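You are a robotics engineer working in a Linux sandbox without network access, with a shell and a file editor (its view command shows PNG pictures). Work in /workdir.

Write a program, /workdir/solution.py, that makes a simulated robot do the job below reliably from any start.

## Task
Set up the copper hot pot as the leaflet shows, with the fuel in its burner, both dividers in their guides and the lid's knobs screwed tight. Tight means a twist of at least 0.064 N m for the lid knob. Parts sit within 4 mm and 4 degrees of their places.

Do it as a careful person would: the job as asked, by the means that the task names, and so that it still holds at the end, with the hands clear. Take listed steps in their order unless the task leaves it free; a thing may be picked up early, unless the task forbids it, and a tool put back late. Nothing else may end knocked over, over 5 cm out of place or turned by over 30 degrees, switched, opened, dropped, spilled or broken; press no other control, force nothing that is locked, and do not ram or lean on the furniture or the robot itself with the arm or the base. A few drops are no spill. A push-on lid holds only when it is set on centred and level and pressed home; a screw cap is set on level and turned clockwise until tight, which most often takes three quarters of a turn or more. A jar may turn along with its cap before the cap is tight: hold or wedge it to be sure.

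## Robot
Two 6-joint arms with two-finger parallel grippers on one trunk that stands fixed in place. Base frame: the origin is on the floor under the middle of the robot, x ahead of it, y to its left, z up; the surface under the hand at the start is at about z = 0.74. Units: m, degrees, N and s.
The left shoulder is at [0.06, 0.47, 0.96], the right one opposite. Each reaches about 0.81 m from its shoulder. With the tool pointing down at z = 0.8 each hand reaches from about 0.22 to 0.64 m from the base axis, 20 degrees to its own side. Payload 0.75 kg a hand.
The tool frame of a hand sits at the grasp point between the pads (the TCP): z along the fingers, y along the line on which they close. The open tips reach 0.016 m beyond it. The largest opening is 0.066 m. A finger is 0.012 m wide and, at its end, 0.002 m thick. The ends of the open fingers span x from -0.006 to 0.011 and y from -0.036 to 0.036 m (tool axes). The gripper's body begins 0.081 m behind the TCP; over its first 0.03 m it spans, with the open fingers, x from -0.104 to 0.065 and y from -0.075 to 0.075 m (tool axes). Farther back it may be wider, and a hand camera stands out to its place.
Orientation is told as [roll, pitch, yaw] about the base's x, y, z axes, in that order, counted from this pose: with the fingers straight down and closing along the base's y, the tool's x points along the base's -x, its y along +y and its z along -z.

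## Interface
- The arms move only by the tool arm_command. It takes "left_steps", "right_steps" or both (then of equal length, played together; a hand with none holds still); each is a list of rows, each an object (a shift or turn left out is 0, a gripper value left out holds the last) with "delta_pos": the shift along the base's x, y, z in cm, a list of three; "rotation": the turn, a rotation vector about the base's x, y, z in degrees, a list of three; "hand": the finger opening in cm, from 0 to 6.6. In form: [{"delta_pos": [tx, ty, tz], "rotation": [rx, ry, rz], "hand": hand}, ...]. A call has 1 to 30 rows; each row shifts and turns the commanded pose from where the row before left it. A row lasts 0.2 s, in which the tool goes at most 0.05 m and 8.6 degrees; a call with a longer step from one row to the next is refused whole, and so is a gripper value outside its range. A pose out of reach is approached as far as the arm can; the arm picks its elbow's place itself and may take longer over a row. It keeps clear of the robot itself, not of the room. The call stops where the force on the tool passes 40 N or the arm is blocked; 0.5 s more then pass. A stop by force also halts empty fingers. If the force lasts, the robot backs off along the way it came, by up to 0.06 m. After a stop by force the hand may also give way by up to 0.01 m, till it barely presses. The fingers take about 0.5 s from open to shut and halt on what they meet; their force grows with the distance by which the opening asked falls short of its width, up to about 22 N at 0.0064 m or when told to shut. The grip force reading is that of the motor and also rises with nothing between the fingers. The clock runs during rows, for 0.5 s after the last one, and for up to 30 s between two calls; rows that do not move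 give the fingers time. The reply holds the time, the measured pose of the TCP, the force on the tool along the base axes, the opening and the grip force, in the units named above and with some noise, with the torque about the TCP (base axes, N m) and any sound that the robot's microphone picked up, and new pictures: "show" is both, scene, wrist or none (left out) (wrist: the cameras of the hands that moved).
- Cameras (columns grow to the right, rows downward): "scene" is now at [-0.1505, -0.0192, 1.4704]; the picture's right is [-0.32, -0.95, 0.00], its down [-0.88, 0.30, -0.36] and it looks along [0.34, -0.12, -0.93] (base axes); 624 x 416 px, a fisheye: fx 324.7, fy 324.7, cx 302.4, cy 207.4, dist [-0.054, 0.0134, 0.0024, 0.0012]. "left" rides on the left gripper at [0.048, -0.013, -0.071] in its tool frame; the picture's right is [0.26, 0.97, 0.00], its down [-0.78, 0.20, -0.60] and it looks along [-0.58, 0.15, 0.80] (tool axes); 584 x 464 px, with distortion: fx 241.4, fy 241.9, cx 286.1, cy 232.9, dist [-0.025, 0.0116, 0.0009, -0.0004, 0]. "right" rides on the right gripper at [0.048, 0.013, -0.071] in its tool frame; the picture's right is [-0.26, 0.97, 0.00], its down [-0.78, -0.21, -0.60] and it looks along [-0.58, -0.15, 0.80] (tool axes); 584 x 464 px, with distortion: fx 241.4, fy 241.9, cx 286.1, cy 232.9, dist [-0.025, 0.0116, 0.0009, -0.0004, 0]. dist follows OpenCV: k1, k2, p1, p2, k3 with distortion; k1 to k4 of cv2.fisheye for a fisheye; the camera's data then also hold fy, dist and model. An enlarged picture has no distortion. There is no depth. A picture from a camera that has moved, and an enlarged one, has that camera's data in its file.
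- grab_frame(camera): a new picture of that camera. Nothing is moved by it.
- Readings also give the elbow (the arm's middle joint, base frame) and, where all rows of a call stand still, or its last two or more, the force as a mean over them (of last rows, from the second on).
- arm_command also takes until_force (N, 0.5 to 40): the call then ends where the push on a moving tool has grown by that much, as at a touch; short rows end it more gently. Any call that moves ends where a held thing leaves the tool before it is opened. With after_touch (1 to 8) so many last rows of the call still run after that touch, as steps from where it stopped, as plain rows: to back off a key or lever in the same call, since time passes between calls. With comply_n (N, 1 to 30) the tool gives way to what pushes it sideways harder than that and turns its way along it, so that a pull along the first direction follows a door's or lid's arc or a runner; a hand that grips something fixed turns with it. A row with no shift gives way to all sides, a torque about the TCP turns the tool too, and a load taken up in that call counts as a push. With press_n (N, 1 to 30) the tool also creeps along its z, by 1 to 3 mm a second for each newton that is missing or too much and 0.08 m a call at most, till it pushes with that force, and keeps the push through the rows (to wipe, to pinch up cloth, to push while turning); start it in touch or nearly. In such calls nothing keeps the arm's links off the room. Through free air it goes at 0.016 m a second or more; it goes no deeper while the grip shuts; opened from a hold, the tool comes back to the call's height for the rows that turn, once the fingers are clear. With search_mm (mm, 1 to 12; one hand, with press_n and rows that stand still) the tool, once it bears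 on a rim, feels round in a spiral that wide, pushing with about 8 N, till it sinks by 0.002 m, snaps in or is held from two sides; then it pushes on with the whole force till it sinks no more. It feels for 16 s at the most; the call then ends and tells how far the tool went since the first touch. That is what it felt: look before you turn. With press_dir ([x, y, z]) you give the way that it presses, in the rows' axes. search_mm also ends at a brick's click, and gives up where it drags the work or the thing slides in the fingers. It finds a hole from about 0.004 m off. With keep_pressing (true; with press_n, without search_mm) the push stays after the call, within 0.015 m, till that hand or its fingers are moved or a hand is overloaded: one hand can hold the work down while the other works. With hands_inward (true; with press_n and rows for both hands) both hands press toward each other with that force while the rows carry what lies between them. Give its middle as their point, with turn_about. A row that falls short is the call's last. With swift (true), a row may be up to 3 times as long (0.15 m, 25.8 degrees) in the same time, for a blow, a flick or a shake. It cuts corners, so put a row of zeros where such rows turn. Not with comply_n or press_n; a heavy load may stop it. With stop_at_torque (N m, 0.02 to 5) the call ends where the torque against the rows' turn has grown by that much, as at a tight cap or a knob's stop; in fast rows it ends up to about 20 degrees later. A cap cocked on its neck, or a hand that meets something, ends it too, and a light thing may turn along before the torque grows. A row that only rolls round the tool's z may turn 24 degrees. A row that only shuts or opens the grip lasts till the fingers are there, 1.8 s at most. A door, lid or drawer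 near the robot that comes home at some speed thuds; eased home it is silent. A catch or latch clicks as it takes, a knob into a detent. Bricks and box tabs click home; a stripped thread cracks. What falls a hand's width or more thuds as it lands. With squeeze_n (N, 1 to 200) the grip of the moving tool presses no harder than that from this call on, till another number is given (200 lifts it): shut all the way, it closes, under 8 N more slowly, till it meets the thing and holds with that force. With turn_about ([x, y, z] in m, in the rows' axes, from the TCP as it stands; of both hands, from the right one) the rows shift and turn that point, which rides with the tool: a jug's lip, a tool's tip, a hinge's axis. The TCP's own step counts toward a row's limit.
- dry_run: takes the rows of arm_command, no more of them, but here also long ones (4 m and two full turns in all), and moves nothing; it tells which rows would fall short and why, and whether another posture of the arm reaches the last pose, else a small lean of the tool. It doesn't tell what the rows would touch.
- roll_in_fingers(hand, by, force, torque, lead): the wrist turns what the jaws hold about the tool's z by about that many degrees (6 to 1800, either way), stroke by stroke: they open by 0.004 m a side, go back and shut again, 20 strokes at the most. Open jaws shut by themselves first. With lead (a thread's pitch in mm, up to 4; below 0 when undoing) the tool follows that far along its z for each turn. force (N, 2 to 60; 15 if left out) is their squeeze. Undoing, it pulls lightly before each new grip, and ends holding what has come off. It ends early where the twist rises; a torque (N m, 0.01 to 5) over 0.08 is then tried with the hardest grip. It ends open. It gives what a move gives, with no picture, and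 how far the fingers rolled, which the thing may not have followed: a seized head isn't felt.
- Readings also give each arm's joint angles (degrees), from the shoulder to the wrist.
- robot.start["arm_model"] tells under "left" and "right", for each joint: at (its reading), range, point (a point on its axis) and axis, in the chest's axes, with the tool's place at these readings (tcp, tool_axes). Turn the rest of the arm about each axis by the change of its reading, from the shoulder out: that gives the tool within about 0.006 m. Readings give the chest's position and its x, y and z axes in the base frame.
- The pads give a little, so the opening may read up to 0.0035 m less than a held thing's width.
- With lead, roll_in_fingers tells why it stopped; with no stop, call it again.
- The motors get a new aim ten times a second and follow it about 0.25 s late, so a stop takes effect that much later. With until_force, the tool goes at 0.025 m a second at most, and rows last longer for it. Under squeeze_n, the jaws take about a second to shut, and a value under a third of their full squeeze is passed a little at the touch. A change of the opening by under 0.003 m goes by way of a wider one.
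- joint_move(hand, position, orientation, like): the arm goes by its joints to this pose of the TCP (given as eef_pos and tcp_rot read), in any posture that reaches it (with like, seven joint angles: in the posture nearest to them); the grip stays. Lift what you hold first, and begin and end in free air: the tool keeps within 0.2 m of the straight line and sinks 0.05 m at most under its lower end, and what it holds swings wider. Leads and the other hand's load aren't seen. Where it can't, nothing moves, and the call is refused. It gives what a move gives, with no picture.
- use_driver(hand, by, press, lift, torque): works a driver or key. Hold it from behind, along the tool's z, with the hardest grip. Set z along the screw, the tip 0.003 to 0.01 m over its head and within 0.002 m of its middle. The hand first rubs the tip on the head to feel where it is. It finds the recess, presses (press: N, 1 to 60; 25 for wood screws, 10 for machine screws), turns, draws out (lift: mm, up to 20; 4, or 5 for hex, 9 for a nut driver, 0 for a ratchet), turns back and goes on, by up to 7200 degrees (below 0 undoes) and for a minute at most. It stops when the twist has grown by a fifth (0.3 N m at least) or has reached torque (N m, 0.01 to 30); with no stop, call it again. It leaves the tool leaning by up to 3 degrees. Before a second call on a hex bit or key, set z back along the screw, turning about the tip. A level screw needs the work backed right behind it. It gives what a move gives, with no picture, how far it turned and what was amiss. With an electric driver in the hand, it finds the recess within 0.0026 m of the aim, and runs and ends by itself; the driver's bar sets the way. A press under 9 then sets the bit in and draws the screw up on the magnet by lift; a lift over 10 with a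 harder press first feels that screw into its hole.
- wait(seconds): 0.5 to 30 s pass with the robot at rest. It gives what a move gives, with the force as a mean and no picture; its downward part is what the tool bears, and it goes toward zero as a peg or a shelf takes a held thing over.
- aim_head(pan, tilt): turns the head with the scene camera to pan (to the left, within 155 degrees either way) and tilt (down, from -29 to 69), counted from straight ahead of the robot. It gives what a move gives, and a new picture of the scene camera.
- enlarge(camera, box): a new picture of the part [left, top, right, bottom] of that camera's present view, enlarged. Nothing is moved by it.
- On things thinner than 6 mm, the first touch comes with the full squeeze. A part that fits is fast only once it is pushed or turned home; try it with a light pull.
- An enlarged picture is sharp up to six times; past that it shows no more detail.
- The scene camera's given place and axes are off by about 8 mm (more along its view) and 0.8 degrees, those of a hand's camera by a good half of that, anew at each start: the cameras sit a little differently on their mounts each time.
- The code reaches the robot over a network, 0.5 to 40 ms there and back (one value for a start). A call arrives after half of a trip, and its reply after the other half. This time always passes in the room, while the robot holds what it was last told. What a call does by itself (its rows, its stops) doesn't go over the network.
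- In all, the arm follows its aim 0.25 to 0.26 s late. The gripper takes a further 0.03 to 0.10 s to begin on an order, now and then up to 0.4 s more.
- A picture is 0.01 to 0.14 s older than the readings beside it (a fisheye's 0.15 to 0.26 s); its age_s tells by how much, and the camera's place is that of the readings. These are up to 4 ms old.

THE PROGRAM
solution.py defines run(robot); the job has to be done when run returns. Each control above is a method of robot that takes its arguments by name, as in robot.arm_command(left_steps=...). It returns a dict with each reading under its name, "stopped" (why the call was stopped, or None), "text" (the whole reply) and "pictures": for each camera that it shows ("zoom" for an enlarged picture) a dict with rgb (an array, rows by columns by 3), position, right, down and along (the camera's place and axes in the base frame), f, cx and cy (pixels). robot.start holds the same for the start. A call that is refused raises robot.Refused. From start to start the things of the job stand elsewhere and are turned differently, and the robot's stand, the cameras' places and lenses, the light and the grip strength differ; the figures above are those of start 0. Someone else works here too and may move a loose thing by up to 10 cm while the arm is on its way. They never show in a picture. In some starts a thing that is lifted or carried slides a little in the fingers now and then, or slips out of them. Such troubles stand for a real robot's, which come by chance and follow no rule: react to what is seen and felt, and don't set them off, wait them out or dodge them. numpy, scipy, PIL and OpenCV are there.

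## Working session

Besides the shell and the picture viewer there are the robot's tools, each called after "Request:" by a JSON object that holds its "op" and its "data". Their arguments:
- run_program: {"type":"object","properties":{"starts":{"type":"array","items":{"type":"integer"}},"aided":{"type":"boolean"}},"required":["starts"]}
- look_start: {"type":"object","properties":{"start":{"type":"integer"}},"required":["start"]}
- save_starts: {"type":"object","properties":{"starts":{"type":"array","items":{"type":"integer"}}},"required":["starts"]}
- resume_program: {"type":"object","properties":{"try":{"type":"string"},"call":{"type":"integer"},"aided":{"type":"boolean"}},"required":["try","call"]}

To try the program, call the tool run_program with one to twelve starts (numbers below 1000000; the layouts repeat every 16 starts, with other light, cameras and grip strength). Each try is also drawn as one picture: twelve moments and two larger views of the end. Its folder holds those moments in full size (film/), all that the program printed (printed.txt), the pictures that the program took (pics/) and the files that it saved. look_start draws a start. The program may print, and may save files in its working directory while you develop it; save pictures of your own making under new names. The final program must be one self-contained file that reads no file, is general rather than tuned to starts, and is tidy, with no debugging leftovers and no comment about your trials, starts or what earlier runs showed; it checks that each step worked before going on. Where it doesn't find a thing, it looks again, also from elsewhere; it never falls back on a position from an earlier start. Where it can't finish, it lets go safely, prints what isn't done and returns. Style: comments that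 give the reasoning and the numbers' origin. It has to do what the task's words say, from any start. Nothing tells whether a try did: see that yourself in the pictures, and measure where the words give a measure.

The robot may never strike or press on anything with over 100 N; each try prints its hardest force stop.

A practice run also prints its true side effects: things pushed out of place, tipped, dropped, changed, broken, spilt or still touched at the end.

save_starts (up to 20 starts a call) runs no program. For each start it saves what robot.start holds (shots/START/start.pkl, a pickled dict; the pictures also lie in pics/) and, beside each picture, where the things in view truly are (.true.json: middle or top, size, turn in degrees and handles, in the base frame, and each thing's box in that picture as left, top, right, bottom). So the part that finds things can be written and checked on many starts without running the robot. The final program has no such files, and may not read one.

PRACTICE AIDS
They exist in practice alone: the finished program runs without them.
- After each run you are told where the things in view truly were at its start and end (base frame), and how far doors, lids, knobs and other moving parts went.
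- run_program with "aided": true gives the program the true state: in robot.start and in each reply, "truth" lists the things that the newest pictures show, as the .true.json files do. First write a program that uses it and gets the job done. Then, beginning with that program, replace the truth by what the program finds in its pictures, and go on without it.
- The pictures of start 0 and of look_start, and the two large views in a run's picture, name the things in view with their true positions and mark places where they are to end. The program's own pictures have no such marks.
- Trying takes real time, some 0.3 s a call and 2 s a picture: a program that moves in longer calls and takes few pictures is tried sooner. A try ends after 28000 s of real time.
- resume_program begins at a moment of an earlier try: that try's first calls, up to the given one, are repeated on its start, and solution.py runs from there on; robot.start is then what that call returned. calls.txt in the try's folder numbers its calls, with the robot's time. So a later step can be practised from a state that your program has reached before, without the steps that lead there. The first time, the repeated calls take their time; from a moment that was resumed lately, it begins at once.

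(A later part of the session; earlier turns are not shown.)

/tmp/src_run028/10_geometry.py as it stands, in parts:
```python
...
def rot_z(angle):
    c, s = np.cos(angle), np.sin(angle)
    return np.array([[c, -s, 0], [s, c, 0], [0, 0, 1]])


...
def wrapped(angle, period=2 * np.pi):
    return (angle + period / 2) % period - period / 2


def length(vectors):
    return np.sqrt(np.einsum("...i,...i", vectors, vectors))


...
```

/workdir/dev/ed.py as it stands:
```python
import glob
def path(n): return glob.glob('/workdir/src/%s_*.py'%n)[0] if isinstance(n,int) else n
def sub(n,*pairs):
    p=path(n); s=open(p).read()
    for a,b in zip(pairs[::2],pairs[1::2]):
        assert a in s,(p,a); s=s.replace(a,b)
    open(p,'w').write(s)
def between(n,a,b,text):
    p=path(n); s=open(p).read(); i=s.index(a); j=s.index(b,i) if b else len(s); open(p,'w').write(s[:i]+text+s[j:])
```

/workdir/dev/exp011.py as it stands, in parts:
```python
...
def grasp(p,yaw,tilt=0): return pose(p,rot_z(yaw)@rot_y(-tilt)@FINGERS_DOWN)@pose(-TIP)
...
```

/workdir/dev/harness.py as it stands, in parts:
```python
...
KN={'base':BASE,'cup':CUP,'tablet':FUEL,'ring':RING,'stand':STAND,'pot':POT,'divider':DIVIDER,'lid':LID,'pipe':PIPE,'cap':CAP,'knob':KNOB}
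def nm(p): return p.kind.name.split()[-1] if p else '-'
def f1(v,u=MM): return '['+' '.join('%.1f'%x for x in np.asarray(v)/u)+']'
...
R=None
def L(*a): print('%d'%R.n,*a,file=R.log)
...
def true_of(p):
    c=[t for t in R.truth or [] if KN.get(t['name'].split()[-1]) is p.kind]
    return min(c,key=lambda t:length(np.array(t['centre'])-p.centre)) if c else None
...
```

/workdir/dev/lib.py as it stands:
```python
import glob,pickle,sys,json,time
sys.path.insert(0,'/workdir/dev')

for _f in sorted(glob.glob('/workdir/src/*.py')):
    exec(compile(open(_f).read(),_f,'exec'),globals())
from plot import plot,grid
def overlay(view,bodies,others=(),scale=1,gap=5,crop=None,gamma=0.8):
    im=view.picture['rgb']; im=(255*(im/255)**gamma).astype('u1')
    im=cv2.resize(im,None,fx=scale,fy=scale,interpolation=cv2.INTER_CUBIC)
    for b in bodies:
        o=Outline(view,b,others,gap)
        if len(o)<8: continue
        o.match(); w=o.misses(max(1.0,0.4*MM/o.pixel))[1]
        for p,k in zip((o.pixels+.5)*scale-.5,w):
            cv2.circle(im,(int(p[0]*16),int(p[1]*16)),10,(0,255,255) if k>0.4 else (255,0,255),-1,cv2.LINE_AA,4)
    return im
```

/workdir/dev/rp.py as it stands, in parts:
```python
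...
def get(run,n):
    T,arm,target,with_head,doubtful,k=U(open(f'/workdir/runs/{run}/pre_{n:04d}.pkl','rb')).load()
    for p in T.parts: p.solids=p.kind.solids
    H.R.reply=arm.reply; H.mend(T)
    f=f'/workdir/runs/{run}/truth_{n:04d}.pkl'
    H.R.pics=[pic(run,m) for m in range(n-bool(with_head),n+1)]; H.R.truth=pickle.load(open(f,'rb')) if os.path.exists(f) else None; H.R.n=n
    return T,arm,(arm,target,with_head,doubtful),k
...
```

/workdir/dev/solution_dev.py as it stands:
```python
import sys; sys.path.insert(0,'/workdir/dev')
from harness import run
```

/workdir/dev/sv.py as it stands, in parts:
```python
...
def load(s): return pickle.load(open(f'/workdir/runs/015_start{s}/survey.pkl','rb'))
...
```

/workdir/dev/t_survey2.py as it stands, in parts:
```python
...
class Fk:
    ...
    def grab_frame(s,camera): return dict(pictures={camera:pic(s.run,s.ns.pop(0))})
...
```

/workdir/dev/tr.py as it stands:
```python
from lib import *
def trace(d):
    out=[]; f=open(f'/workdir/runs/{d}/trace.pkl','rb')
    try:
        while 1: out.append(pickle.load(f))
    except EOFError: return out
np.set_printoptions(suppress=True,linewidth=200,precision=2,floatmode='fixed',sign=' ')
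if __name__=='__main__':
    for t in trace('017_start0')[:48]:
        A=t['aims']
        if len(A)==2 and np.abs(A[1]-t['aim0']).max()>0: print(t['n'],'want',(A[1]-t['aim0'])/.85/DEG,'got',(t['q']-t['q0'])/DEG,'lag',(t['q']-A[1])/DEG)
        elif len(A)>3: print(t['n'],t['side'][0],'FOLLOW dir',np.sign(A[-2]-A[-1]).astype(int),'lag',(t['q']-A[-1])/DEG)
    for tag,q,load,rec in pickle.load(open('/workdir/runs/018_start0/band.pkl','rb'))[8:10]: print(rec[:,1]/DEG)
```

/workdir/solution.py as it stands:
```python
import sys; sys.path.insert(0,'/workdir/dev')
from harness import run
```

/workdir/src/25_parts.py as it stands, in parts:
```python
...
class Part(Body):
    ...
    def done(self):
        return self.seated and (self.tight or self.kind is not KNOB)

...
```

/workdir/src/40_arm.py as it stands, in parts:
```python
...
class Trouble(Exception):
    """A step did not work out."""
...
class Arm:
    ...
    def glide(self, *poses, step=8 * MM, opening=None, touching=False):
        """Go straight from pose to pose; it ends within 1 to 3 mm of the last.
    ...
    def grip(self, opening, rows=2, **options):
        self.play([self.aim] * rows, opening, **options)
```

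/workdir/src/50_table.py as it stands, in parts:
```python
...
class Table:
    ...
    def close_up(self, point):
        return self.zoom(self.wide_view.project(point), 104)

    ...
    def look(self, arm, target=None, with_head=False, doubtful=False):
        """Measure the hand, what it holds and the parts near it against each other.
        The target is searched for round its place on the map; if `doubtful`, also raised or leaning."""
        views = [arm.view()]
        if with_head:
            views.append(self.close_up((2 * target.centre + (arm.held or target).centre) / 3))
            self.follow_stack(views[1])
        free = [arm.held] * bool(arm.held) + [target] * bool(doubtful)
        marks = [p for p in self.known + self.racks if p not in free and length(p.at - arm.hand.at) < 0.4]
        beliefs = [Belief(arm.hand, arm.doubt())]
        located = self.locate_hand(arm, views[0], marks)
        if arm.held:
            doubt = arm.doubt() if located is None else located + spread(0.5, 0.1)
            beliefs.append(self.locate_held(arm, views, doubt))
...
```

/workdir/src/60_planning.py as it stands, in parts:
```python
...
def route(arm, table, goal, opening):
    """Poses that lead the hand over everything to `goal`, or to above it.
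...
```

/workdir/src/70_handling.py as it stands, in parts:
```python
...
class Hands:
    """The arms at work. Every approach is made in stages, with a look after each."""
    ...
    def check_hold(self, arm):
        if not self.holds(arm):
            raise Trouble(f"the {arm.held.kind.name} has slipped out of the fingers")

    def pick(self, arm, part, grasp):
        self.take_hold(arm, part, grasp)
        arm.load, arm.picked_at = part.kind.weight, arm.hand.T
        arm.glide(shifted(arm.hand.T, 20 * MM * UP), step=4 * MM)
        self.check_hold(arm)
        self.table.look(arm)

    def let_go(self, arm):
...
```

Request:
{"op": "run_program", "data": {"starts": [203,205,206,300,301,302,303,304,305,306,307,308], "aided": true}}

```text
start 203: the program ran to its end; ended at 1424 s after 928 calls; force stops 0; side effects: none; picture: runs/029_start203/film.png
truly, at the start (base frame, m): hot pot base middle [0.537, 0.146, 0.747], turned 88.0 degrees; burner cup middle [0.4, 0.198, 0.754], turned -147.0 degrees; fuel tablet middle [0.335, 0.105, 0.75], turned 77.0 degrees; flame ring middle [0.498, -0.048, 0.756], turned 103.0 degrees; pot stand middle [0.421, 0.492, 0.778], turned -92.0 degrees; copper pot middle [0.586, 0.521, 0.805], turned 84.0 degrees; broth divider middle [0.383, 0.348, 0.765], turned -92.0 degrees; broth divider middle [0.439, 0.346, 0.765], turned -92.0 degrees; copper lid middle [0.576, -0.192, 0.76], turned -90.0 degrees; chimney pipe middle [0.4, -0.358, 0.765], turned -171.0 degrees; chimney cap middle [0.624, -0.029, 0.759], turned -39.0 degrees; lid knob middle [0.393, -0.077, 0.758], turned 152.0 degrees; lid knob middle [0.373, -0.017, 0.758], turned -34.0 degrees; burner tray middle [0.509, -0.137,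 0.746], turned -90.0 degrees; pot tray middle [0.514, 0.424, 0.748], turned -92.0 degrees
truly, at the end (base frame, m): hot pot base middle [0.373, 0.105, 0.747], turned 88.0 degrees; pot stand middle [0.372, 0.104, 0.779], turned 105.0 degrees; copper pot middle [0.372, 0.103, 0.864], turned 81.0 degrees; copper lid middle [0.372, 0.102, 0.873], turned -101.0 degrees; chimney pipe middle [0.372, 0.104, 0.937], turned -29.0 degrees; chimney cap middle [0.372, 0.105, 0.969], turned -20.0 degrees; lid knob middle [0.428, 0.092, 0.888], turned -114.0 degrees; lid knob middle [0.316, 0.113, 0.888], turned -104.0 degrees; pot tray middle [0.514, 0.424, 0.748], turned -92.0 degrees
The hot pot is set up.
VERDICT ['burner cup unseen', 'fuel tablet unseen', 'flame ring unseen', 'divider unseen'] calls 927 real 2252 cpu 168 mem 269

start 205: the program ran to its end; ended at 1510 s after 944 calls; force stops 0; side effects: none; picture: runs/029_start205/film.png
truly, at the start (base frame, m): hot pot base middle [0.528, 0.037, 0.747], turned -97.0 degrees; burner cup middle [0.447, -0.148, 0.759], turned -124.0 degrees; fuel tablet middle [0.372, -0.269, 0.755], turned -89.0 degrees; flame ring middle [0.369, 0.06, 0.751], turned -135.0 degrees; pot stand middle [0.409, 0.433, 0.778], turned -53.0 degrees; copper pot middle [0.576, 0.329, 0.804], turned -97.0 degrees; broth divider middle [0.369, 0.273, 0.765], turned -97.0 degrees; broth divider middle [0.424, 0.266, 0.765], turned -97.0 degrees; copper lid middle [0.583, -0.322, 0.761], turned 50.0 degrees; chimney pipe middle [0.361, -0.144, 0.77], turned 108.0 degrees; chimney cap middle [0.398, -0.386, 0.759], turned -102.0 degrees; lid knob middle [0.599, -0.133, 0.758], turned 140.0 degrees; lid knob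 middle [0.432, -0.28, 0.758], turned 145.0 degrees; burner tray middle [0.495, -0.257, 0.746], turned -85.0 degrees; pot tray middle [0.505, 0.338, 0.748], turned -97.0 degrees
truly, at the end (base frame, m): hot pot base middle [0.37, 0.087, 0.747], turned -95.0 degrees; pot stand middle [0.371, 0.086, 0.779], turned -92.0 degrees; copper pot middle [0.37, 0.084, 0.864], turned -94.0 degrees; copper lid middle [0.371, 0.083, 0.873], turned 85.0 degrees; chimney pipe middle [0.371, 0.084, 0.937], turned -2.0 degrees; chimney cap middle [0.371, 0.084, 0.969], turned -147.0 degrees; lid knob middle [0.314, 0.088, 0.888], turned -75.0 degrees; lid knob middle [0.427, 0.079, 0.888], turned -159.0 degrees; pot tray middle [0.505, 0.338, 0.748], turned -97.0 degrees; burner tray middle [0.495, -0.257, 0.746], turned -85.0 degrees
Trouble: the left arm was stopped in row 15 (left hand): the held thing left the tool; the commanded pose is now the measured one.
The hot pot is set up.
VERDICT ['burner cup unseen', 'fuel tablet unseen', 'flame ring unseen', 'divider unseen'] calls 943 real 2334 cpu 168 mem 310

start 206: the program ran to its end; ended at 1340 s after 848 calls; force stops 0; side effects: none; picture: runs/029_start206/film.png
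truly, at the start (base frame, m): hot pot base middle [0.476, 0.085, 0.747], turned -90.0 degrees; burner cup middle [0.391, -0.085, 0.759], turned 129.0 degrees; fuel tablet middle [0.422, -0.212, 0.755], turned 117.0 degrees; flame ring middle [0.301, 0.087, 0.751], turned -42.0 degrees; pot stand middle [0.345, 0.406, 0.778], turned -88.0 degrees; copper pot middle [0.54, 0.411, 0.805], turned 172.0 degrees; broth divider middle [0.317, 0.259, 0.765], turned -88.0 degrees; broth divider middle [0.373, 0.262, 0.765], turned -88.0 degrees; copper lid middle [0.544, -0.245, 0.76], turned -90.0 degrees; chimney pipe middle [0.343, -0.226, 0.77], turned 169.0 degrees; chimney cap middle [0.424, -0.417, 0.754], turned 54.0 degrees; lid knob middle [0.423, -0.312, 0.758], turned 108.0 degrees; lid knob middle [0.611, 0.115, 0.753], turned 117.0 degrees; burner tray middle [0.476, -0.19, 0.746], turned -90.0 degrees; pot tray middle [0.442, 0.344, 0.748], turned -88.0 degrees
truly, at the end (base frame, m): hot pot base middle [0.349, 0.068, 0.747], turned -86.0 degrees; pot stand middle [0.35, 0.068, 0.779], turned -133.0 degrees; copper pot middle [0.349, 0.067, 0.864], turned 78.0 degrees; copper lid middle [0.349, 0.066, 0.873], turned 77.0 degrees; chimney pipe middle [0.35, 0.067, 0.937], turned -91.0 degrees; chimney cap middle [0.35, 0.066, 0.969], turned -174.0 degrees; lid knob middle [0.405, 0.053, 0.888], turned 170.0 degrees; lid knob middle [0.294, 0.079, 0.888], turned 134.0 degrees; pot tray middle [0.442, 0.344, 0.748], turned -88.0 degrees; burner tray middle [0.476, -0.19, 0.746], turned -90.0 degrees
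The hot pot is set up.
VERDICT ['burner cup unseen', 'fuel tablet unseen', 'flame ring unseen', 'divider unseen'] calls 847 real 2034 cpu 147 mem 269

start 300: the program ran to its end; ended at 1481 s after 958 calls; force stops 0; side effects: none; picture: runs/029_start300/film.png
truly, at the start (base frame, m): hot pot base middle [0.456, 0.137, 0.747], turned -93.0 degrees; burner cup middle [0.306, -0.028, 0.759], turned -90.0 degrees; fuel tablet middle [0.309, -0.352, 0.75], turned 55.0 degrees; flame ring middle [0.273, 0.139, 0.751], turned -116.0 degrees; pot stand middle [0.315, 0.456, 0.778], turned 25.0 degrees; copper pot middle [0.483, 0.435, 0.804], turned -87.0 degrees; broth divider middle [0.288, 0.344, 0.765], turned -87.0 degrees; broth divider middle [0.344, 0.347, 0.765], turned -87.0 degrees; copper lid middle [0.494, -0.195, 0.76], turned -90.0 degrees; chimney pipe middle [0.399, -0.386, 0.765], turned 130.0 degrees; chimney cap middle [0.354, -0.179, 0.759], turned -76.0 degrees; lid knob middle [0.221, -0.14, 0.753], turned -20.0 degrees; lid knob middle [0.506, -0.069, 0.758], turned 175.0 degrees; burner tray middle [0.426, -0.14, 0.746], turned -90.0 degrees; pot tray middle [0.411, 0.431, 0.748], turned -87.0 degrees; hot pot leaflet middle [0.711, 0.13, 0.873], turned -89.0 degrees
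truly, at the end (base frame, m): hot pot base middle [0.299, 0.097, 0.747], turned -88.0 degrees; pot stand middle [0.3, 0.096, 0.779], turned -32.0 degrees; copper pot middle [0.3, 0.096, 0.864], turned -104.0 degrees; copper lid middle [0.3, 0.096, 0.873], turned 76.0 degrees; chimney pipe middle [0.3, 0.096, 0.937], turned 115.0 degrees; chimney cap middle [0.301, 0.097, 0.969], turned -131.0 degrees; lid knob middle [0.355, 0.082, 0.888], turned -125.0 degrees; lid knob middle [0.245, 0.109, 0.888], turned -94.0 degrees; pot tray middle [0.411, 0.431, 0.748], turned -87.0 degrees
The hot pot is set up.
VERDICT ['burner cup unseen', 'fuel tablet unseen', 'flame ring unseen', 'divider unseen'] calls 957 real 2213 cpu 165 mem 269

start 301: the program ran to its end; ended at 1440 s after 900 calls; force stops 0; side effects: none; picture: runs/029_start301/film.png
truly, at the start (base frame, m): hot pot base middle [0.528, 0.037, 0.747], turned -97.0 degrees; burner cup middle [0.447, -0.147, 0.759], turned -124.0 degrees; fuel tablet middle [0.372, -0.269, 0.755], turned -89.0 degrees; flame ring middle [0.369, 0.06, 0.751], turned -135.0 degrees; pot stand middle [0.409, 0.433, 0.778], turned -53.0 degrees; copper pot middle [0.576, 0.33, 0.804], turned -97.0 degrees; broth divider middle [0.368, 0.273, 0.765], turned -97.0 degrees; broth divider middle [0.424, 0.267, 0.765], turned -97.0 degrees; copper lid middle [0.583, -0.322, 0.761], turned 50.0 degrees; chimney pipe middle [0.361, -0.144, 0.77], turned 108.0 degrees; chimney cap middle [0.398, -0.386, 0.759], turned -102.0 degrees; lid knob middle [0.599, -0.133, 0.758], turned 140.0 degrees; lid knob middle [0.432, -0.28, 0.758], turned 145.0 degrees; pot tray middle [0.505, 0.338, 0.748], turned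 -97.0 degrees; burner tray middle [0.495, -0.256, 0.746], turned -85.0 degrees
truly, at the end (base frame, m): hot pot base middle [0.373, 0.081, 0.747], turned -94.0 degrees; pot stand middle [0.373, 0.08, 0.779], turned -125.0 degrees; copper pot middle [0.373, 0.08, 0.864], turned -96.0 degrees; copper lid middle [0.373, 0.079, 0.873], turned 83.0 degrees; chimney pipe middle [0.374, 0.08, 0.937], turned 90.0 degrees; chimney cap middle [0.375, 0.08, 0.969], turned -137.0 degrees; lid knob middle [0.316, 0.086, 0.888], turned -63.0 degrees; lid knob middle [0.429, 0.071, 0.888], turned -146.0 degrees; pot tray middle [0.505, 0.338, 0.748], turned -96.0 degrees; burner tray middle [0.495, -0.256, 0.746], turned -85.0 degrees
Trouble: the divider cannot be set down as it is held.
The hot pot is set up.
VERDICT ['burner cup unseen', 'fuel tablet unseen', 'flame ring unseen', 'divider unseen'] calls 899 real 2199 cpu 158 mem 258

start 302: the program ran to its end; ended at 1347 s after 851 calls; force stops 0; side effects: none; picture: runs/029_start302/film.png
truly, at the start (base frame, m): hot pot base middle [0.476, 0.085, 0.747], turned -90.0 degrees; burner cup middle [0.391, -0.085, 0.759], turned 129.0 degrees; fuel tablet middle [0.422, -0.212, 0.755], turned 117.0 degrees; flame ring middle [0.301, 0.087, 0.751], turned -42.0 degrees; pot stand middle [0.345, 0.406, 0.778], turned -88.0 degrees; copper pot middle [0.54, 0.411, 0.805], turned 172.0 degrees; broth divider middle [0.317, 0.259, 0.765], turned -88.0 degrees; broth divider middle [0.373, 0.262, 0.765], turned -88.0 degrees; copper lid middle [0.544, -0.245, 0.76], turned -90.0 degrees; chimney pipe middle [0.343, -0.226, 0.77], turned 169.0 degrees; chimney cap middle [0.424, -0.417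, 0.754], turned 54.0 degrees; lid knob middle [0.423, -0.312, 0.758], turned 108.0 degrees; lid knob middle [0.611, 0.115, 0.753], turned 117.0 degrees; burner tray middle [0.476, -0.19, 0.746], turned -90.0 degrees; pot tray middle [0.442, 0.344, 0.748], turned -88.0 degrees
truly, at the end (base frame, m): hot pot base middle [0.333, 0.063, 0.747], turned -87.0 degrees; pot stand middle [0.334, 0.062, 0.779], turned 107.0 degrees; copper pot middle [0.335, 0.063, 0.864], turned 75.0 degrees; copper lid middle [0.335, 0.063, 0.873], turned -107.0 degrees; chimney pipe middle [0.335, 0.063, 0.937], turned -91.0 degrees; chimney cap middle [0.336, 0.064, 0.969], turned -172.0 degrees; lid knob middle [0.39, 0.046, 0.888], turned -104.0 degrees; lid knob middle [0.281, 0.079, 0.888], turned -138.0 degrees; pot tray middle [0.442, 0.344, 0.748], turned -88.0 degrees; burner tray middle [0.476, -0.19, 0.746], turned -90.0 degrees
The hot pot is set up.
VERDICT ['burner cup unseen', 'fuel tablet unseen', 'flame ring unseen', 'divider unseen'] calls 850 real 2081 cpu 146 mem 269

start 303: the program ran to its end; ended at 1428 s after 886 calls; force stops 0; side effects: none; picture: runs/029_start303/film.png
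truly, at the start (base frame, m): hot pot base middle [0.476, 0.096, 0.747], turned -94.0 degrees; burner cup middle [0.279, 0.148, 0.754], turned 105.0 degrees; fuel tablet middle [0.306, -0.156, 0.755], turned -90.0 degrees; flame ring middle [0.394, -0.085, 0.756], turned -90.0 degrees; pot stand middle [0.32, 0.451, 0.778], turned -92.0 degrees; copper pot middle [0.512, 0.436, 0.805], turned -3.0 degrees; broth divider middle [0.282, 0.307, 0.765], turned -92.0 degrees; broth divider middle [0.338, 0.305, 0.765], turned -92.0 degrees; copper lid middle [0.494, -0.245, 0.76], turned -90.0 degrees; chimney pipe middle [0.324, 0.053, 0.765], turned -134.0 degrees; chimney cap middle [0.426, -0.416, 0.754], turned -114.0 degrees; lid knob middle [0.329, -0.232, 0.758], turned 139.0 degrees; lid knob middle [0.371, -0.163, 0.758], turned 154.0 degrees; pot tray middle [0.413, 0.383, 0.748], turned -92.0 degrees; burner tray middle [0.426, -0.19, 0.746], turned -90.0 degrees
truly, at the end (base frame, m): hot pot base middle [0.34, 0.062, 0.747], turned -95.0 degrees; pot stand middle [0.34, 0.061, 0.779], turned -26.0 degrees; copper pot middle [0.341, 0.06, 0.864], turned -101.0 degrees; copper lid middle [0.34, 0.059, 0.873], turned -103.0 degrees; chimney pipe middle [0.341, 0.06, 0.937], turned -115.0 degrees; chimney cap middle [0.342, 0.061, 0.969], turned 29.0 degrees; lid knob middle [0.285, 0.071, 0.888], turned -80.0 degrees; lid knob middle [0.396, 0.047, 0.888], turned -43.0 degrees; pot tray middle [0.412, 0.383, 0.748], turned -92.0 degrees; burner tray middle [0.426, -0.19, 0.746], turned -90.0 degrees
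The hot pot is set up.
VERDICT ['burner cup unseen', 'fuel tablet unseen', 'flame ring unseen', 'divider unseen'] calls 885 real 2255 cpu 166 mem 269

start 304: the program ran to its end; ended at 1314 s after 827 calls; force stops 0; side effects: none; picture: runs/029_start304/film.png
truly, at the start (base frame, m): hot pot base middle [0.374, 0.026, 0.747], turned -11.0 degrees; burner cup middle [0.306, -0.128, 0.759], turned -90.0 degrees; fuel tablet middle [0.292, -0.196, 0.755], turned -70.0 degrees; flame ring middle [0.378, -0.147, 0.756], turned -2.0 degrees; pot stand middle [0.316, 0.381, 0.778], turned -1.0 degrees; copper pot middle [0.493, 0.29, 0.804], turned -90.0 degrees; broth divider middle [0.292, 0.211, 0.765], turned -90.0 degrees; broth divider middle [0.348, 0.211, 0.765], turned -90.0 degrees; copper lid middle [0.494, -0.295, 0.76], turned -90.0 degrees; chimney pipe middle [0.316, -0.282, 0.77], turned -90.0 degrees; chimney cap middle [0.33, -0.477, 0.754], turned 174.0 degrees; lid knob middle [0.536, -0.008, 0.753], turned -102.0 degrees; lid knob middle [0.633, -0.305, 0.753], turned 144.0 degrees; burner tray middle [0.426, -0.24, 0.746], turned -90.0 degrees; pot tray middle [0.421, 0.291, 0.748], turned -90.0 degrees
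truly, at the end (base frame, m): hot pot base middle [0.311, 0.051, 0.747], turned -13.0 degrees; pot stand middle [0.312, 0.05, 0.779], turned 75.0 degrees; copper pot middle [0.312, 0.05, 0.864], turned -102.0 degrees; copper lid middle [0.312, 0.048, 0.873], turned 77.0 degrees; chimney pipe middle [0.313, 0.05, 0.937], turned 20.0 degrees; chimney cap middle [0.313, 0.051, 0.969], turned 147.0 degrees; lid knob middle [0.256, 0.061, 0.888], turned 17.0 degrees; lid knob middle [0.368, 0.036, 0.888], turned -155.0 degrees; pot tray middle [0.421, 0.291, 0.748], turned -90.0 degrees; burner tray middle [0.426, -0.24, 0.746], turned -90.0 degrees
The hot pot is set up.
VERDICT ['burner cup unseen', 'fuel tablet unseen', 'flame ring unseen', 'divider unseen'] calls 826 real 2084 cpu 138 mem 269

start 305: the program ran to its end; ended at 1368 s after 865 calls; force stops 0; side effects: none; picture: runs/029_start305/film.png
truly, at the start (base frame, m): hot pot base middle [0.484, 0.093, 0.747], turned 174.0 degrees; burner cup middle [0.301, 0.078, 0.754], turned 52.0 degrees; fuel tablet middle [0.375, -0.152, 0.755], turned -88.0 degrees; flame ring middle [0.417, -0.064, 0.756], turned 4.0 degrees; pot stand middle [0.367, 0.452, 0.778], turned -90.0 degrees; copper pot middle [0.534, 0.388, 0.804], turned -90.0 degrees; broth divider middle [0.335, 0.307, 0.765], turned -90.0 degrees; broth divider middle [0.391, 0.308, 0.765], turned -90.0 degrees; copper lid middle [0.537, -0.231, 0.76], turned -88.0 degrees; chimney pipe middle [0.359, -0.423, 0.765], turned 52.0 degrees; chimney cap middle [0.378, -0.225, 0.759], turned 180.0 degrees; lid knob middle [0.426, -0.145, 0.758], turned -171.0 degrees; lid knob middle [0.314, -0.148, 0.758], turned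 33.0 degrees; pot tray middle [0.462, 0.388, 0.748], turned -90.0 degrees; burner tray middle [0.467, -0.178, 0.746], turned -88.0 degrees; hot pot leaflet middle [0.78, 0.091, 0.873], turned -96.0 degrees
truly, at the end (base frame, m): hot pot base middle [0.342, 0.056, 0.747], turned 170.0 degrees; pot stand middle [0.341, 0.055, 0.779], turned -31.0 degrees; copper pot middle [0.341, 0.054, 0.864], turned -103.0 degrees; copper lid middle [0.34, 0.053, 0.873], turned -104.0 degrees; chimney pipe middle [0.342, 0.054, 0.937], turned -174.0 degrees; chimney cap middle [0.342, 0.055, 0.969], turned -85.0 degrees; lid knob middle [0.396, 0.039, 0.888], turned -23.0 degrees; lid knob middle [0.285, 0.067, 0.888], turned 95.0 degrees; pot tray middle [0.462, 0.388, 0.748], turned -90.0 degrees; burner tray middle [0.467, -0.178, 0.746], turned -88.0 degrees
The hot pot is set up.
VERDICT ['burner cup unseen', 'fuel tablet unseen', 'flame ring unseen', 'divider unseen'] calls 864 real 2195 cpu 156 mem 269

start 306: the program ran to its end; ended at 1491 s after 1006 calls; force stops 0; side effects: none; picture: runs/029_start306/film.png
truly, at the start (base frame, m): hot pot base middle [0.426, 0.068, 0.747], turned -89.0 degrees; burner cup middle [0.556, 0.057, 0.754], turned -108.0 degrees; fuel tablet middle [0.372, -0.162, 0.755], turned 127.0 degrees; flame ring middle [0.438, -0.08, 0.756], turned -176.0 degrees; pot stand middle [0.313, 0.413, 0.778], turned -94.0 degrees; copper pot middle [0.478, 0.419, 0.804], turned -91.0 degrees; broth divider middle [0.27, 0.268, 0.765], turned -90.0 degrees; broth divider middle [0.326, 0.268, 0.765], turned -90.0 degrees; copper lid middle [0.494, -0.245, 0.76], turned -90.0 degrees; chimney pipe middle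 [0.471, -0.431, 0.765], turned -15.0 degrees; chimney cap middle [0.338, -0.249, 0.759], turned 47.0 degrees; lid knob middle [0.279, 0.151, 0.753], turned -33.0 degrees; lid knob middle [0.472, -0.359, 0.753], turned -52.0 degrees; burner tray middle [0.426, -0.19, 0.746], turned -90.0 degrees; pot tray middle [0.398, 0.348, 0.748], turned -90.0 degrees; hot pot leaflet middle [0.721, 0.14, 0.873], turned -88.0 degrees
truly, at the end (base frame, m): hot pot base middle [0.347, 0.07, 0.747], turned -88.0 degrees; pot stand middle [0.348, 0.069, 0.779], turned -87.0 degrees; copper pot middle [0.348, 0.07, 0.864], turned -102.0 degrees; copper lid middle [0.348, 0.069, 0.873], turned 78.0 degrees; chimney pipe middle [0.348, 0.069, 0.937], turned -29.0 degrees; chimney cap middle [0.347, 0.069, 0.969], turned -26.0 degrees; lid knob middle [0.403, 0.057, 0.888], turned -16.0 degrees; lid knob middle [0.292, 0.081, 0.888], turned 132.0 degrees; pot tray middle [0.398, 0.349, 0.748], turned -90.0 degrees; burner tray middle [0.426, -0.19, 0.746], turned -90.0 degrees
The hot pot is set up.
VERDICT ['burner cup unseen', 'fuel tablet unseen', 'flame ring unseen', 'divider unseen'] calls 1005 real 2277 cpu 154 mem 269

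start 307: the program ran to its end; ended at 1373 s after 856 calls; force stops 0; side effects: none; picture: runs/029_start307/film.png
truly, at the start (base frame, m): hot pot base middle [0.344, 0.02, 0.747], turned 7.0 degrees; burner cup middle [0.292, -0.128, 0.759], turned 18.0 degrees; fuel tablet middle [0.303, -0.363, 0.755], turned -177.0 degrees; flame ring middle [0.544, -0.14, 0.756], turned -36.0 degrees; pot stand middle [0.311, 0.377, 0.778], turned 157.0 degrees; copper pot middle [0.479, 0.333, 0.804], turned -94.0 degrees; broth divider middle [0.274, 0.268, 0.765], turned -94.0 degrees; broth divider middle [0.33, 0.264, 0.765], turned -94.0 degrees; copper lid middle [0.494, -0.295, 0.76], turned -90.0 degrees; chimney pipe middle [0.488, 0.004, 0.765], turned -51.0 degrees; chimney cap middle [0.308, -0.455, 0.754], turned -63.0 degrees; lid knob middle [0.283, -0.199, 0.758], turned 73.0 degrees; lid knob middle [0.715, -0.229, 0.753], turned -36.0 degrees; burner tray middle [0.426, -0.24, 0.746], turned -90.0 degrees; pot tray middle [0.407, 0.338, 0.748], turned -94.0 degrees; hot pot leaflet middle [0.729, 0.074, 0.873], turned -85.0 degrees
truly, at the end (base frame, m): hot pot base middle [0.32, 0.054, 0.747], turned 8.0 degrees; pot stand middle [0.32, 0.054, 0.779], turned -151.0 degrees; copper pot middle [0.32, 0.053, 0.864], turned -104.0 degrees; copper lid middle [0.32, 0.052, 0.873], turned -105.0 degrees; chimney pipe middle [0.32, 0.054, 0.937], turned -78.0 degrees; chimney cap middle [0.321, 0.055, 0.969], turned -110.0 degrees; lid knob middle [0.265, 0.067, 0.888], turned 117.0 degrees; lid knob middle [0.375, 0.037, 0.888], turned 68.0 degrees; pot tray middle [0.407, 0.338, 0.748], turned -94.0 degrees; burner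 tray middle [0.426, -0.24, 0.746], turned -90.0 degrees
Trouble: the right arm was stopped in row 12 (right hand): the held thing left the tool; the commanded pose is now the measured one.
The hot pot is set up.
VERDICT ['burner cup unseen', 'fuel tablet unseen', 'flame ring unseen', 'divider unseen'] calls 855 real 2174 cpu 154 mem 309

start 308: the program ran to its end; ended at 1453 s after 912 calls; force stops 0; side effects: none; picture: runs/029_start308/film.png
truly, at the start (base frame, m): hot pot base middle [0.461, 0.069, 0.747], turned -89.0 degrees; burner cup middle [0.312, 0.013, 0.754], turned 21.0 degrees; fuel tablet middle [0.344, 0.122, 0.75], turned -180.0 degrees; flame ring middle [0.444, -0.085, 0.756], turned -90.0 degrees; pot stand middle [0.381, 0.425, 0.778], turned -90.0 degrees; copper pot middle [0.548, 0.36, 0.804], turned -90.0 degrees; broth divider middle [0.348, 0.28, 0.765], turned -90.0 degrees; broth divider middle [0.404, 0.28, 0.765], turned -90.0 degrees; copper lid middle [0.544, -0.245, 0.76], turned -90.0 degrees; chimney pipe middle [0.366, -0.232, 0.77], turned -90.0 degrees; chimney cap middle [0.562, -0.4, 0.754], turned 63.0 degrees; lid knob middle [0.481, -0.427, 0.753], turned 55.0 degrees; lid knob middle [0.582, 0.04, 0.753], turned -49.0 degrees; burner tray middle [0.476, -0.19, 0.746], turned -90.0 degrees; pot tray middle [0.476, 0.36, 0.748], turned -90.0 degrees
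truly, at the end (base frame, m): hot pot base middle [0.344, 0.062, 0.747], turned -90.0 degrees; pot stand middle [0.344, 0.061, 0.779], turned -127.0 degrees; copper pot middle [0.344, 0.06, 0.864], turned -102.0 degrees; copper lid middle [0.344, 0.059, 0.873], turned -101.0 degrees; chimney pipe middle [0.344, 0.06, 0.937], turned -129.0 degrees; chimney cap middle [0.344, 0.059, 0.969], turned 60.0 degrees; lid knob middle [0.288, 0.071, 0.888], turned 102.0 degrees; lid knob middle [0.4, 0.048, 0.888], turned 91.0 degrees; pot tray middle [0.476, 0.36, 0.748], turned -90.0 degrees; burner tray middle [0.476, -0.19, 0.746], turned -90.0 degrees
The hot pot is set up.
VERDICT ['burner cup unseen', 'fuel tablet unseen', 'flame ring unseen', 'divider unseen'] calls 911 real 2223 cpu 167 mem 261
```

```bash
cd /workdir; cp -r src /tmp/src_run029; grep -E "TROUBLE|jump|SEARCH|whereab|lost=1|update|!! \['" runs/029_*/log.txt | sed 's/runs.029_start//; s/.log.txt//' | cut -c1-190 | head -70
```

```text
203:93   update 2 doubtful: []
203:118   update 2 doubtful: []
203:147   update 2 doubtful: []
203:335   update 2 doubtful: []
205:37   update 2 doubtful: []
205:73   update 2 doubtful: []
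205:290   update 2 doubtful: []
205:763   update 12 doubtful: []
205:851    !! ['heard: thud'] stopped in row 15 (left hand): the held thing left the tool; the commanded pose is now the measured one
205:851 TROUBLE the left arm was stopped in row 15 (left hand): the held thing left the tool; the commanded pose is now the measured one
205:858    jump: lag [1.3 0.5 1.1 -0.2 -0.9 0.9] moved [-0.0 -0.0 0.0 0.0 -0.1 -0.0] True
205:860 SEARCH pipe [382.5 -31.0 899.6]
205:870   whereabouts 16 [('[331.8 -61.7 739.8]', 0, 13)] 5s
206:37   update 2 doubtful: []
206:75   update 2 doubtful: []
206:155   update 2 doubtful: []
206:190   update 2 doubtful: []
206:752   update 2 doubtful: []
301:93   update 2 doubtful: []
301:336 TROUBLE the divider cannot be set down as it is held
302:85   update 2 doubtful: []
302:106   update 2 doubtful: []
302:109   update 2 doubtful: []
302:354    jump: lag [0.1 -2.1 2.5 0.0 -1.4 -0.1] moved [-0.0 0.1 0.4 -0.0 -0.2 0.0] True
303:94   update 2 doubtful: []
303:144   update 2 doubtful: []
307:345 TROUBLE the right arm was stopped in row 12 (right hand): the held thing left the tool; the commanded pose is now the measured one
307:351    jump: lag [1.3 -0.5 1.8 -1.4 -1.3 1.6] moved [-0.0 -0.0 0.0 -0.0 0.0 -0.0] True
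307:353 SEARCH lid [490.1 -196.0 773.6]
307:363   whereabouts 16 [('[500.2 -245.4 745.2]', 0, 1)] 1s
308:145   update 2 doubtful: []
308:148   update 2 doubtful: []
```

View /workdir/runs/029_start205/film.png

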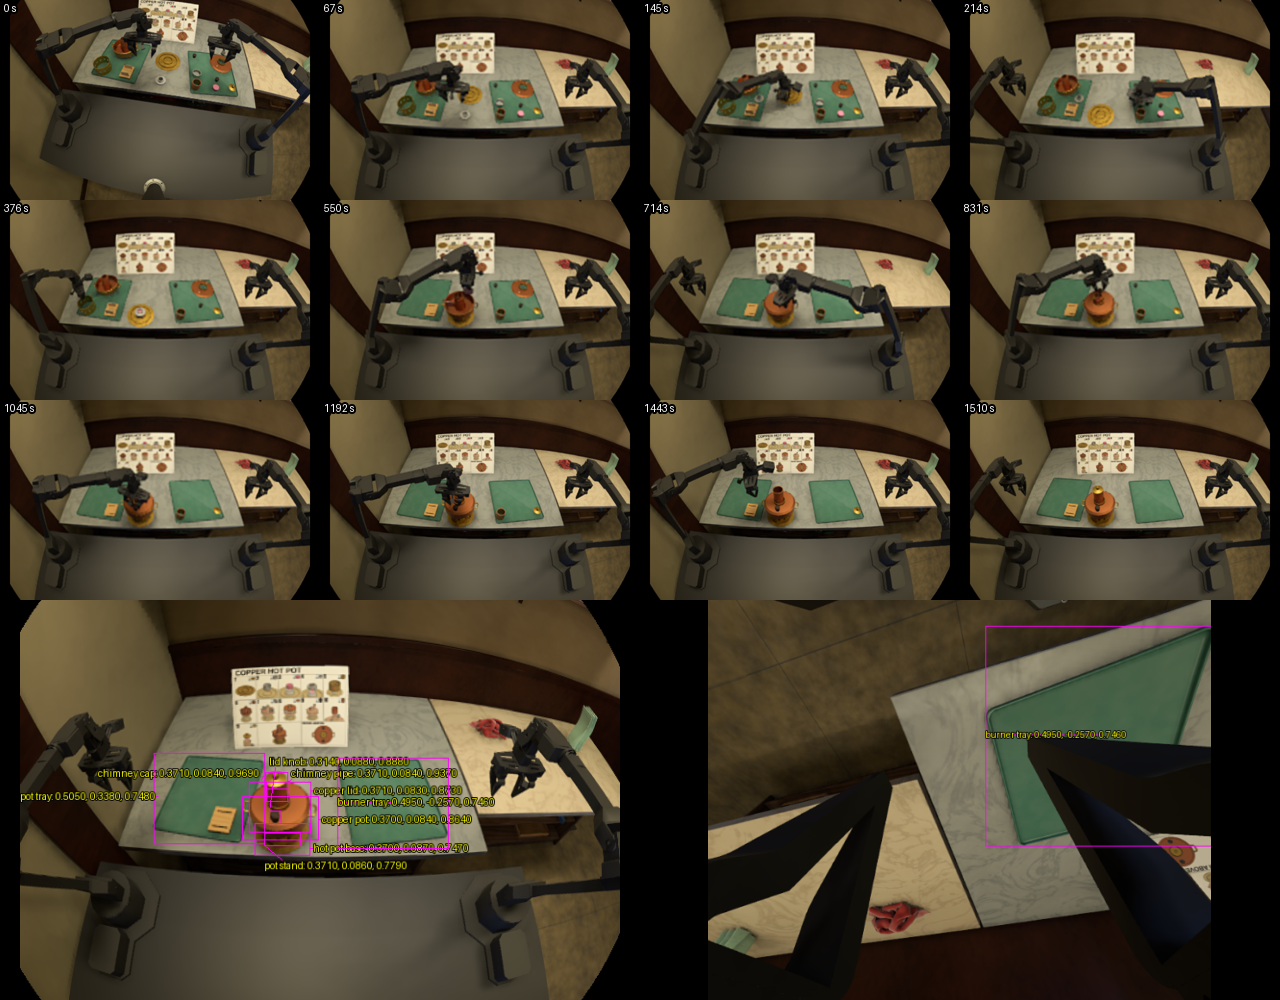

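```bash
cd /workdir && awk '$1>=318 && $1<=400' runs/029_start301/log.txt | cut -c1-170 | grep -v "settle True"; echo; awk '$1>=345 && $1<=357' runs/029_start302/log.txt | cut -c1-170; cat > dev/hidden.py <<'EOF'
"""true offsets of the parts that end up hidden, at their last sighting"""
from rp import *
for d in sorted(glob.glob('/workdir/runs/'+sys.argv[1])):
    last={}
    for f in sorted(glob.glob(d+'/truth_*.pkl')):
        tr=pickle.load(open(f,'rb')) or []; G=lambda k:[t for t in tr if KN.get(t['name'].split()[-1]) is k]
        for k in (CUP,FUEL,RING,DIVIDER):
            if G(k.on) and len(G(k))==LEAFLET_ORDER.count(k):
                u=G(k.on)[0]; s=''
                for t in G(k):
                    e=rot_z(-u['yaw']*DEG)@(np.array(t['centre'])-u['centre']); e[2]=t['foot_top_z'][0]-u['foot_top_z'][0]
                    s+=' %.1fmm/%d'%(length(np.abs(e)-k.seat)/MM,t['tilt'])+('/y%d'%abs(wrapped(t['yaw']-u['yaw'],180)) if k is DIVIDER else '')
                last[k.name.split()[-1]]=s
    print(d[-3:],last)
EOF
cd dev; python hidden.py '029_*'
```

```text
319    look hand[-0.7 0.7 -0.1] 0.2d | divider m0.68/0.66 d[-0.3 0.6 1.8] | divider m0.68/0.66 tilt1.5
319   check divider at[377.3 132.2 815.7] tilt0.0 lost=0 seated=1 rel[51.0 -0.4 0.0] ([0.379, 0.13, 0.837], 0)
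321 STEP divider t=523 real=723 cpu=75
321   take left divider [364.6 275.5 745.0] -96/10 tilt0
323    look hand[-0.3 -0.2 0.7] 0.3d | divider m0.67 d[0.2 -0.0 -0.1]
325    look hand[-0.2 -0.0 0.2] 0.2d | divider m0.66 d[-0.0 -0.3 -0.1]
328    look hand[-0.1 0.1 0.1] 0.2d | divider m0.62 d[-0.3 -0.2 -0.0]
334    grip 0.0 -> 2.8
336    look hand[0.2 -0.0 -0.0] 0.1d | divider m0.56 tilt5.0 dh[2.9 -0.5 0.5] 4.7d
336   lower divider on pot 37 [365.6 30.5 816.1] tilt0
336 TROUBLE the divider cannot be set down as it is held
337 RECOVER
337   lower divider on rack 12 [364.7 275.2 745.0] tilt0
340    look hand[-0.5 -0.1 -0.2] 0.2d | rack m0.93/0.97 d[-0.5 0.1 -0.1] | divider m0.80/0.84 tilt4.8 dh[-2.8 0.5 -1.6] 4.4d rel[-26.3 0.3 50.5]
343    look hand[0.1 0.2 0.4] 0.2d | rack m0.92/0.98 d[-0.1 0.0 0.0] | divider m0.56/0.75 tilt0.2 dh[-0.3 0.1 -0.1] 0.7d rel[-30.2 4.0 27.9]
353    look hand[-0.0 0.1 0.0] 0.1d | rack m0.91/0.98 d[0.0 0.0 -0.0] | divider m0.76/0.80 tilt0.3 dh[0.3 0.1 0.5] 0.4d rel[-27.8 3.3 28.8]
356    look hand[-0.1 -0.3 0.4] 0.4d | rack m0.89/0.98 d[0.0 -0.2 0.0] | divider m0.47/0.73 tilt1.8 dh[0.5 -1.5 0.8] 2.9d rel[-23.1 -1.2 25.3]
359    look hand[0.3 0.0 -0.3] 0.3d | rack m0.93/0.97 d[0.1 0.1 0.0] | divider m0.61/0.80 tilt2.6 dh[-0.2 0.9 -1.4] 2.1d rel[-25.4 1.5 31.6]
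363    look hand[0.0 -0.1 0.1] 0.2d | rack m0.93/0.97 d[-0.0 0.0 -0.0] | divider m0.77/0.79 tilt0.7 dh[0.1 0.5 0.1] 0.7d rel[-27.5 2.7 29.5]
366    look hand[0.3 0.0 0.1] 0.1d | rack m0.92/0.98 d[-0.0 -0.0 0.0] | divider m0.78/0.79 tilt0.2 dh[0.0 0.1 0.1] 0.2d rel[-27.5 3.0 28.8]
370    look hand[-0.5 -0.2 0.1] 0.1d | rack m0.87/0.98 d[0.1 -0.2 0.0] | divider m0.61/0.58 tilt1.2 dh[-0.7 -0.6 -0.0] 1.5d rel[-27.6 2.5 14.5]
372    grip 16.0 -> 15.8
377    look hand[0.8 0.2 -0.7] 0.1d | divider m0.71/0.73 d[0.7 0.7 -0.7] | divider m0.71/0.73 tilt0.9
377   check divider at[365.1 275.0 744.2] tilt0.9 lost=0 seated=0 rel[191.9 25.6 -72.3] ([0.369, 0.273, 0.765], 0)
379 STEP divider t=591 real=822 cpu=83
379   take left divider [365.1 275.0 744.2] -96/11 tilt1
381    look hand[0.1 -0.2 0.6] 0.3d | divider m0.64 d[0.0 -0.0 -0.1]
383    look hand[-0.2 0.5 0.2] 0.3d | divider m0.65 d[0.1 0.2 -0.1]
387    look hand[0.3 -0.6 0.4] 0.3d | divider m0.59 d[-0.2 -0.6 0.0]
391    grip 0.0 -> 2.8
393    look hand[-0.2 -0.4 -0.4] 0.2d | divider m0.74 tilt1.5 dh[0.2 0.3 0.3] 1.9d
393   lower divider on pot 37 [365.8 30.4 816.1] tilt0
398    look hand[0.4 0.3 -1.5] 0.5d | pot m0.79/0.84 d[0.1 -0.0 -0.9] | divider m0.66/0.81 tilt3.8 dh[-0.3 -0.3 -2.4] 1.5d rel[-6.6 -52.8 98.0] err[0.4 -0.8 -1.0] tt4

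347    settle True 7 [0.1 0.2 0.1] 0.1d
348    grip 0.0 -> 2.6
350    look hand[0.2 0.1 -0.1] 0.1d | divider m0.70 tilt5.1 dh[3.3 -0.7 1.2] 4.5d
350   lower divider on pot 37 [329.5 10.2 816.1] tilt0
354    jump: lag [0.1 -2.1 2.5 0.0 -1.4 -0.1] moved [-0.0 0.1 0.4 -0.0 -0.2 0.0] True
356    look hand[1.4 0.7 -1.0] 0.5d | pot m0.75/0.80 d[-0.6 -0.3 -0.0] | divider m0.75/0.83 tilt2.2 dh[-3.1 0.7 -1.4] 4.4d rel[-9.4 -51.5 86.8] err[-0.4 0.5 -1.2] tt2
203 {'cup': ' 1.4mm/0', 'tablet': ' 2.2mm/0', 'ring': ' 0.0mm/0', 'divider': ' 1.2mm/0/y0 1.7mm/0/y1'}
205 {'cup': ' 1.0mm/0', 'tablet': ' 1.0mm/0', 'ring': ' 0.0mm/0', 'divider': ' 1.1mm/0/y0 1.7mm/0/y0'}
206 {'cup': ' 0.0mm/0', 'tablet': ' 1.4mm/0', 'ring': ' 1.0mm/0', 'divider': ' 1.2mm/0/y1 1.9mm/0/y0'}
300 {'cup': ' 1.4mm/0', 'tablet': ' 1.4mm/0', 'ring': ' 0.0mm/0', 'divider': ' 1.5mm/0/y0 1.1mm/0/y1'}
301 {'cup': ' 0.0mm/0', 'tablet': ' 3.2mm/0', 'ring': ' 1.4mm/0', 'divider': ' 1.1mm/0/y0 1.7mm/0/y0'}
302 {'cup': ' 1.4mm/0', 'tablet': ' 1.0mm/0', 'ring': ' 1.0mm/0', 'divider': ' 1.1mm/0/y1 1.7mm/0/y1'}
303 {'cup': ' 1.0mm/0', 'tablet': ' 1.4mm/0', 'ring': ' 1.0mm/0', 'divider': ' 1.1mm/0/y0 1.3mm/0/y0'}
304 {'cup': ' 1.0mm/0', 'tablet': ' 1.4mm/0', 'ring': ' 0.0mm/0', 'divider': ' 1.1mm/0/y0 1.7mm/0/y1'}
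305 {'cup': ' 1.4mm/0', 'tablet': ' 1.0mm/0', 'ring': ' 1.0mm/0', 'divider': ' 2.1mm/0/y0 1.1mm/0/y0'}
306 {'cup': ' 1.0mm/0', 'tablet': ' 1.4mm/0', 'ring': ' 1.0mm/0', 'divider': ' 1.1mm/0/y0 1.7mm/0/y0'}
307 {'cup': ' 1.0mm/0', 'tablet': ' 1.4mm/0', 'ring': ' 1.0mm/0', 'divider': ' 1.2mm/0/y0 1.6mm/0/y0'}
308 {'cup': ' 1.0mm/0', 'tablet': ' 1.0mm/0', 'ring': ' 1.0mm/0', 'divider': ' 2.2mm/0/y1 1.0mm/0/y0'}
```

```bash
cd /workdir/dev && cat > x_b.py <<'EOF'
from tr import *
for t in trace('029_start302'):
    if 349<=t['n']<=357:
        print(t['n'],t['side'][0],len(t['aims']),'lag',np.round((t['q']-t['aims'][-1])/DEG,1).tolist(),t['force'])
        if len(t['aims'])>20: print(np.round(t['aims'][::6]/DEG).astype(int).tolist(), np.round(t['aims'][-4:]/DEG,1).tolist())
s=pickle.load(open(sorted(glob.glob('/workdir/shots/*/start.pkl'))[0],'rb')); print(s['arm_model']['left']['range'],s['arm_model']['left']['at'])
EOF
python x_b.py
```

```text
349 l 8 lag [-0.3, 1.2, -0.3, 0.8, 0.8, -0.8] [3.1, -1.7, -2.6]
350 l 1 lag [-0.3, 1.2, -0.3, 0.8, 0.8, -0.8] [2.7, -1.1, -3.0]
353 l 66 lag [-0.1, 4.0, -2.5, -0.0, 1.6, 0.1] [13.3, -27.5, 4.9]
[[-29, 25, 107, -14, 39, 67], [-33, 36, 93, -10, 41, 41], [-37, 44, 78, -4, 45, 14], [-41, 52, 63, 2, 52, -12], [-45, 59, 48, 7, 61, -36], [-48, 65, 36, 10, 70, -58], [-51, 67, 27, 12, 79, -74], [-52, 68, 22, 12, 86, -79], [-54, 63, 18, 13, 92, -84], [-57, 64, 18, 12, 98, -106], [-61, 56, 18, 10, 106, -127]] [[-62.6, 58.6, 18.2, 8.3, 108.0, -135.1], [-63.2, 58.7, 18.2, 7.5, 109.2, -139.1], [-63.2, 58.7, 18.2, 7.5, 109.2, -139.1], [-63.1, 57.4, 18.5, 7.7, 109.0, -138.8]]
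355 l 1 lag [0.0, 2.1, 0.3, -0.1, 0.0, 0.0] [10.1, -21.6, 5.6]
357 l 26 lag [0.0, 1.7, -0.4, -0.2, 0.4, -0.1] [6.3, -10.4, 1.5]
[[-63, 58, 17, 7, 110, -139], [-63, 57, 21, 7, 107, -139], [-63, 55, 27, 7, 103, -140], [-63, 54, 35, 6, 96, -141], [-62, 53, 40, 5, 90, -142]] [[-62.5, 53.5, 39.0, 5.5, 91.1, -141.8], [-62.4, 53.4, 39.9, 5.4, 90.0, -141.9], [-62.4, 53.4, 39.9, 5.4, 90.0, -141.9], [-62.6, 54.8, 39.6, 5.6, 90.3, -141.7]]
[[-175.0, 175.0], [-104.0, 70.0], [0.0, 0.0], [2.0, 178.0], [-175.0, 175.0], [-105.0, 126.0], [-175.0, 175.0]] [53.08, 22.61, 0.0, 68.53, -0.02, 89.66, 52.98]
```

```bash
cd /workdir/dev && python - <<'EOF'
from ed import *
sub(50,'''self.close_up((2 * target.centre + (arm.held or target).centre) / 3))''','''self.close_up((2 * (target or arm.held).centre + (arm.held or target).centre) / 3))''')
sub(70,'''        self.check_hold(arm)
        self.table.look(arm)
''','''        self.check_hold(arm)
        self.table.look(arm, with_head=True)
''')
EOF
cat > slips.py <<'EOF'
"""practice: the whole job, with parts let go at random points of their routes"""
import harness as H
from harness import *
ODDS={DIVIDER:.35,KNOB:.3,CAP:.7,RING:.35,FUEL:.3,PIPE:.5,CUP:.15,STAND:.15,POT:.1,LID:.2,BASE:0}
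def run(robot):
    rng=np.random.default_rng(int(robot.start['left_eef_pos'][0]*1e5+robot.start['right_eef_pos'][0]*1e7)); done=set(); go=Hands.go
    def slipping(s,arm,goal,opening=None):
        p=arm.held
        if p and p.kind not in done and robot.start['t']==0 and rng.random()<ODDS[p.kind]:
            done.add(p.kind); poses=route(arm,s.table,goal,arm.opening); k=rng.uniform(.1,1)
            arm.glide(*poses[:int(k*len(poses))+1],step=26*MM); at=p.at; arm.held=None
            try: arm.grip(min(arm.grasp.width+9*MM,WIDE_OPEN)); H.R.wait(seconds=1); arm.grip(0)
            finally: arm.held=p
            H.R.grab_frame(camera='scene'); t=true_of(p); L('SLIP',nm(p),'%.2f'%k,f1(at)); L('LIES',t and (t['centre'],t['tilt'])); print('SLIP',nm(p),'@%d'%H.R.n,t and (t['centre'],t['tilt']))
            raise Trouble('slip')
        go(s,arm,goal,opening)
    Hands.go=slipping
    import lib,builtins
    lib.print=lambda *a:None if a[0]=='Trouble: slip.' else builtins.print(*[x[:70] for x in a])
    H.verdict=lambda:''
    H.run(robot)
EOF
sed 's/harness/slips/' solution_dev.py > ../solution.py; cat ../solution.py; python -c "import slips"
```

```text
import sys; sys.path.insert(0,'/workdir/dev')
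from slips import run
```

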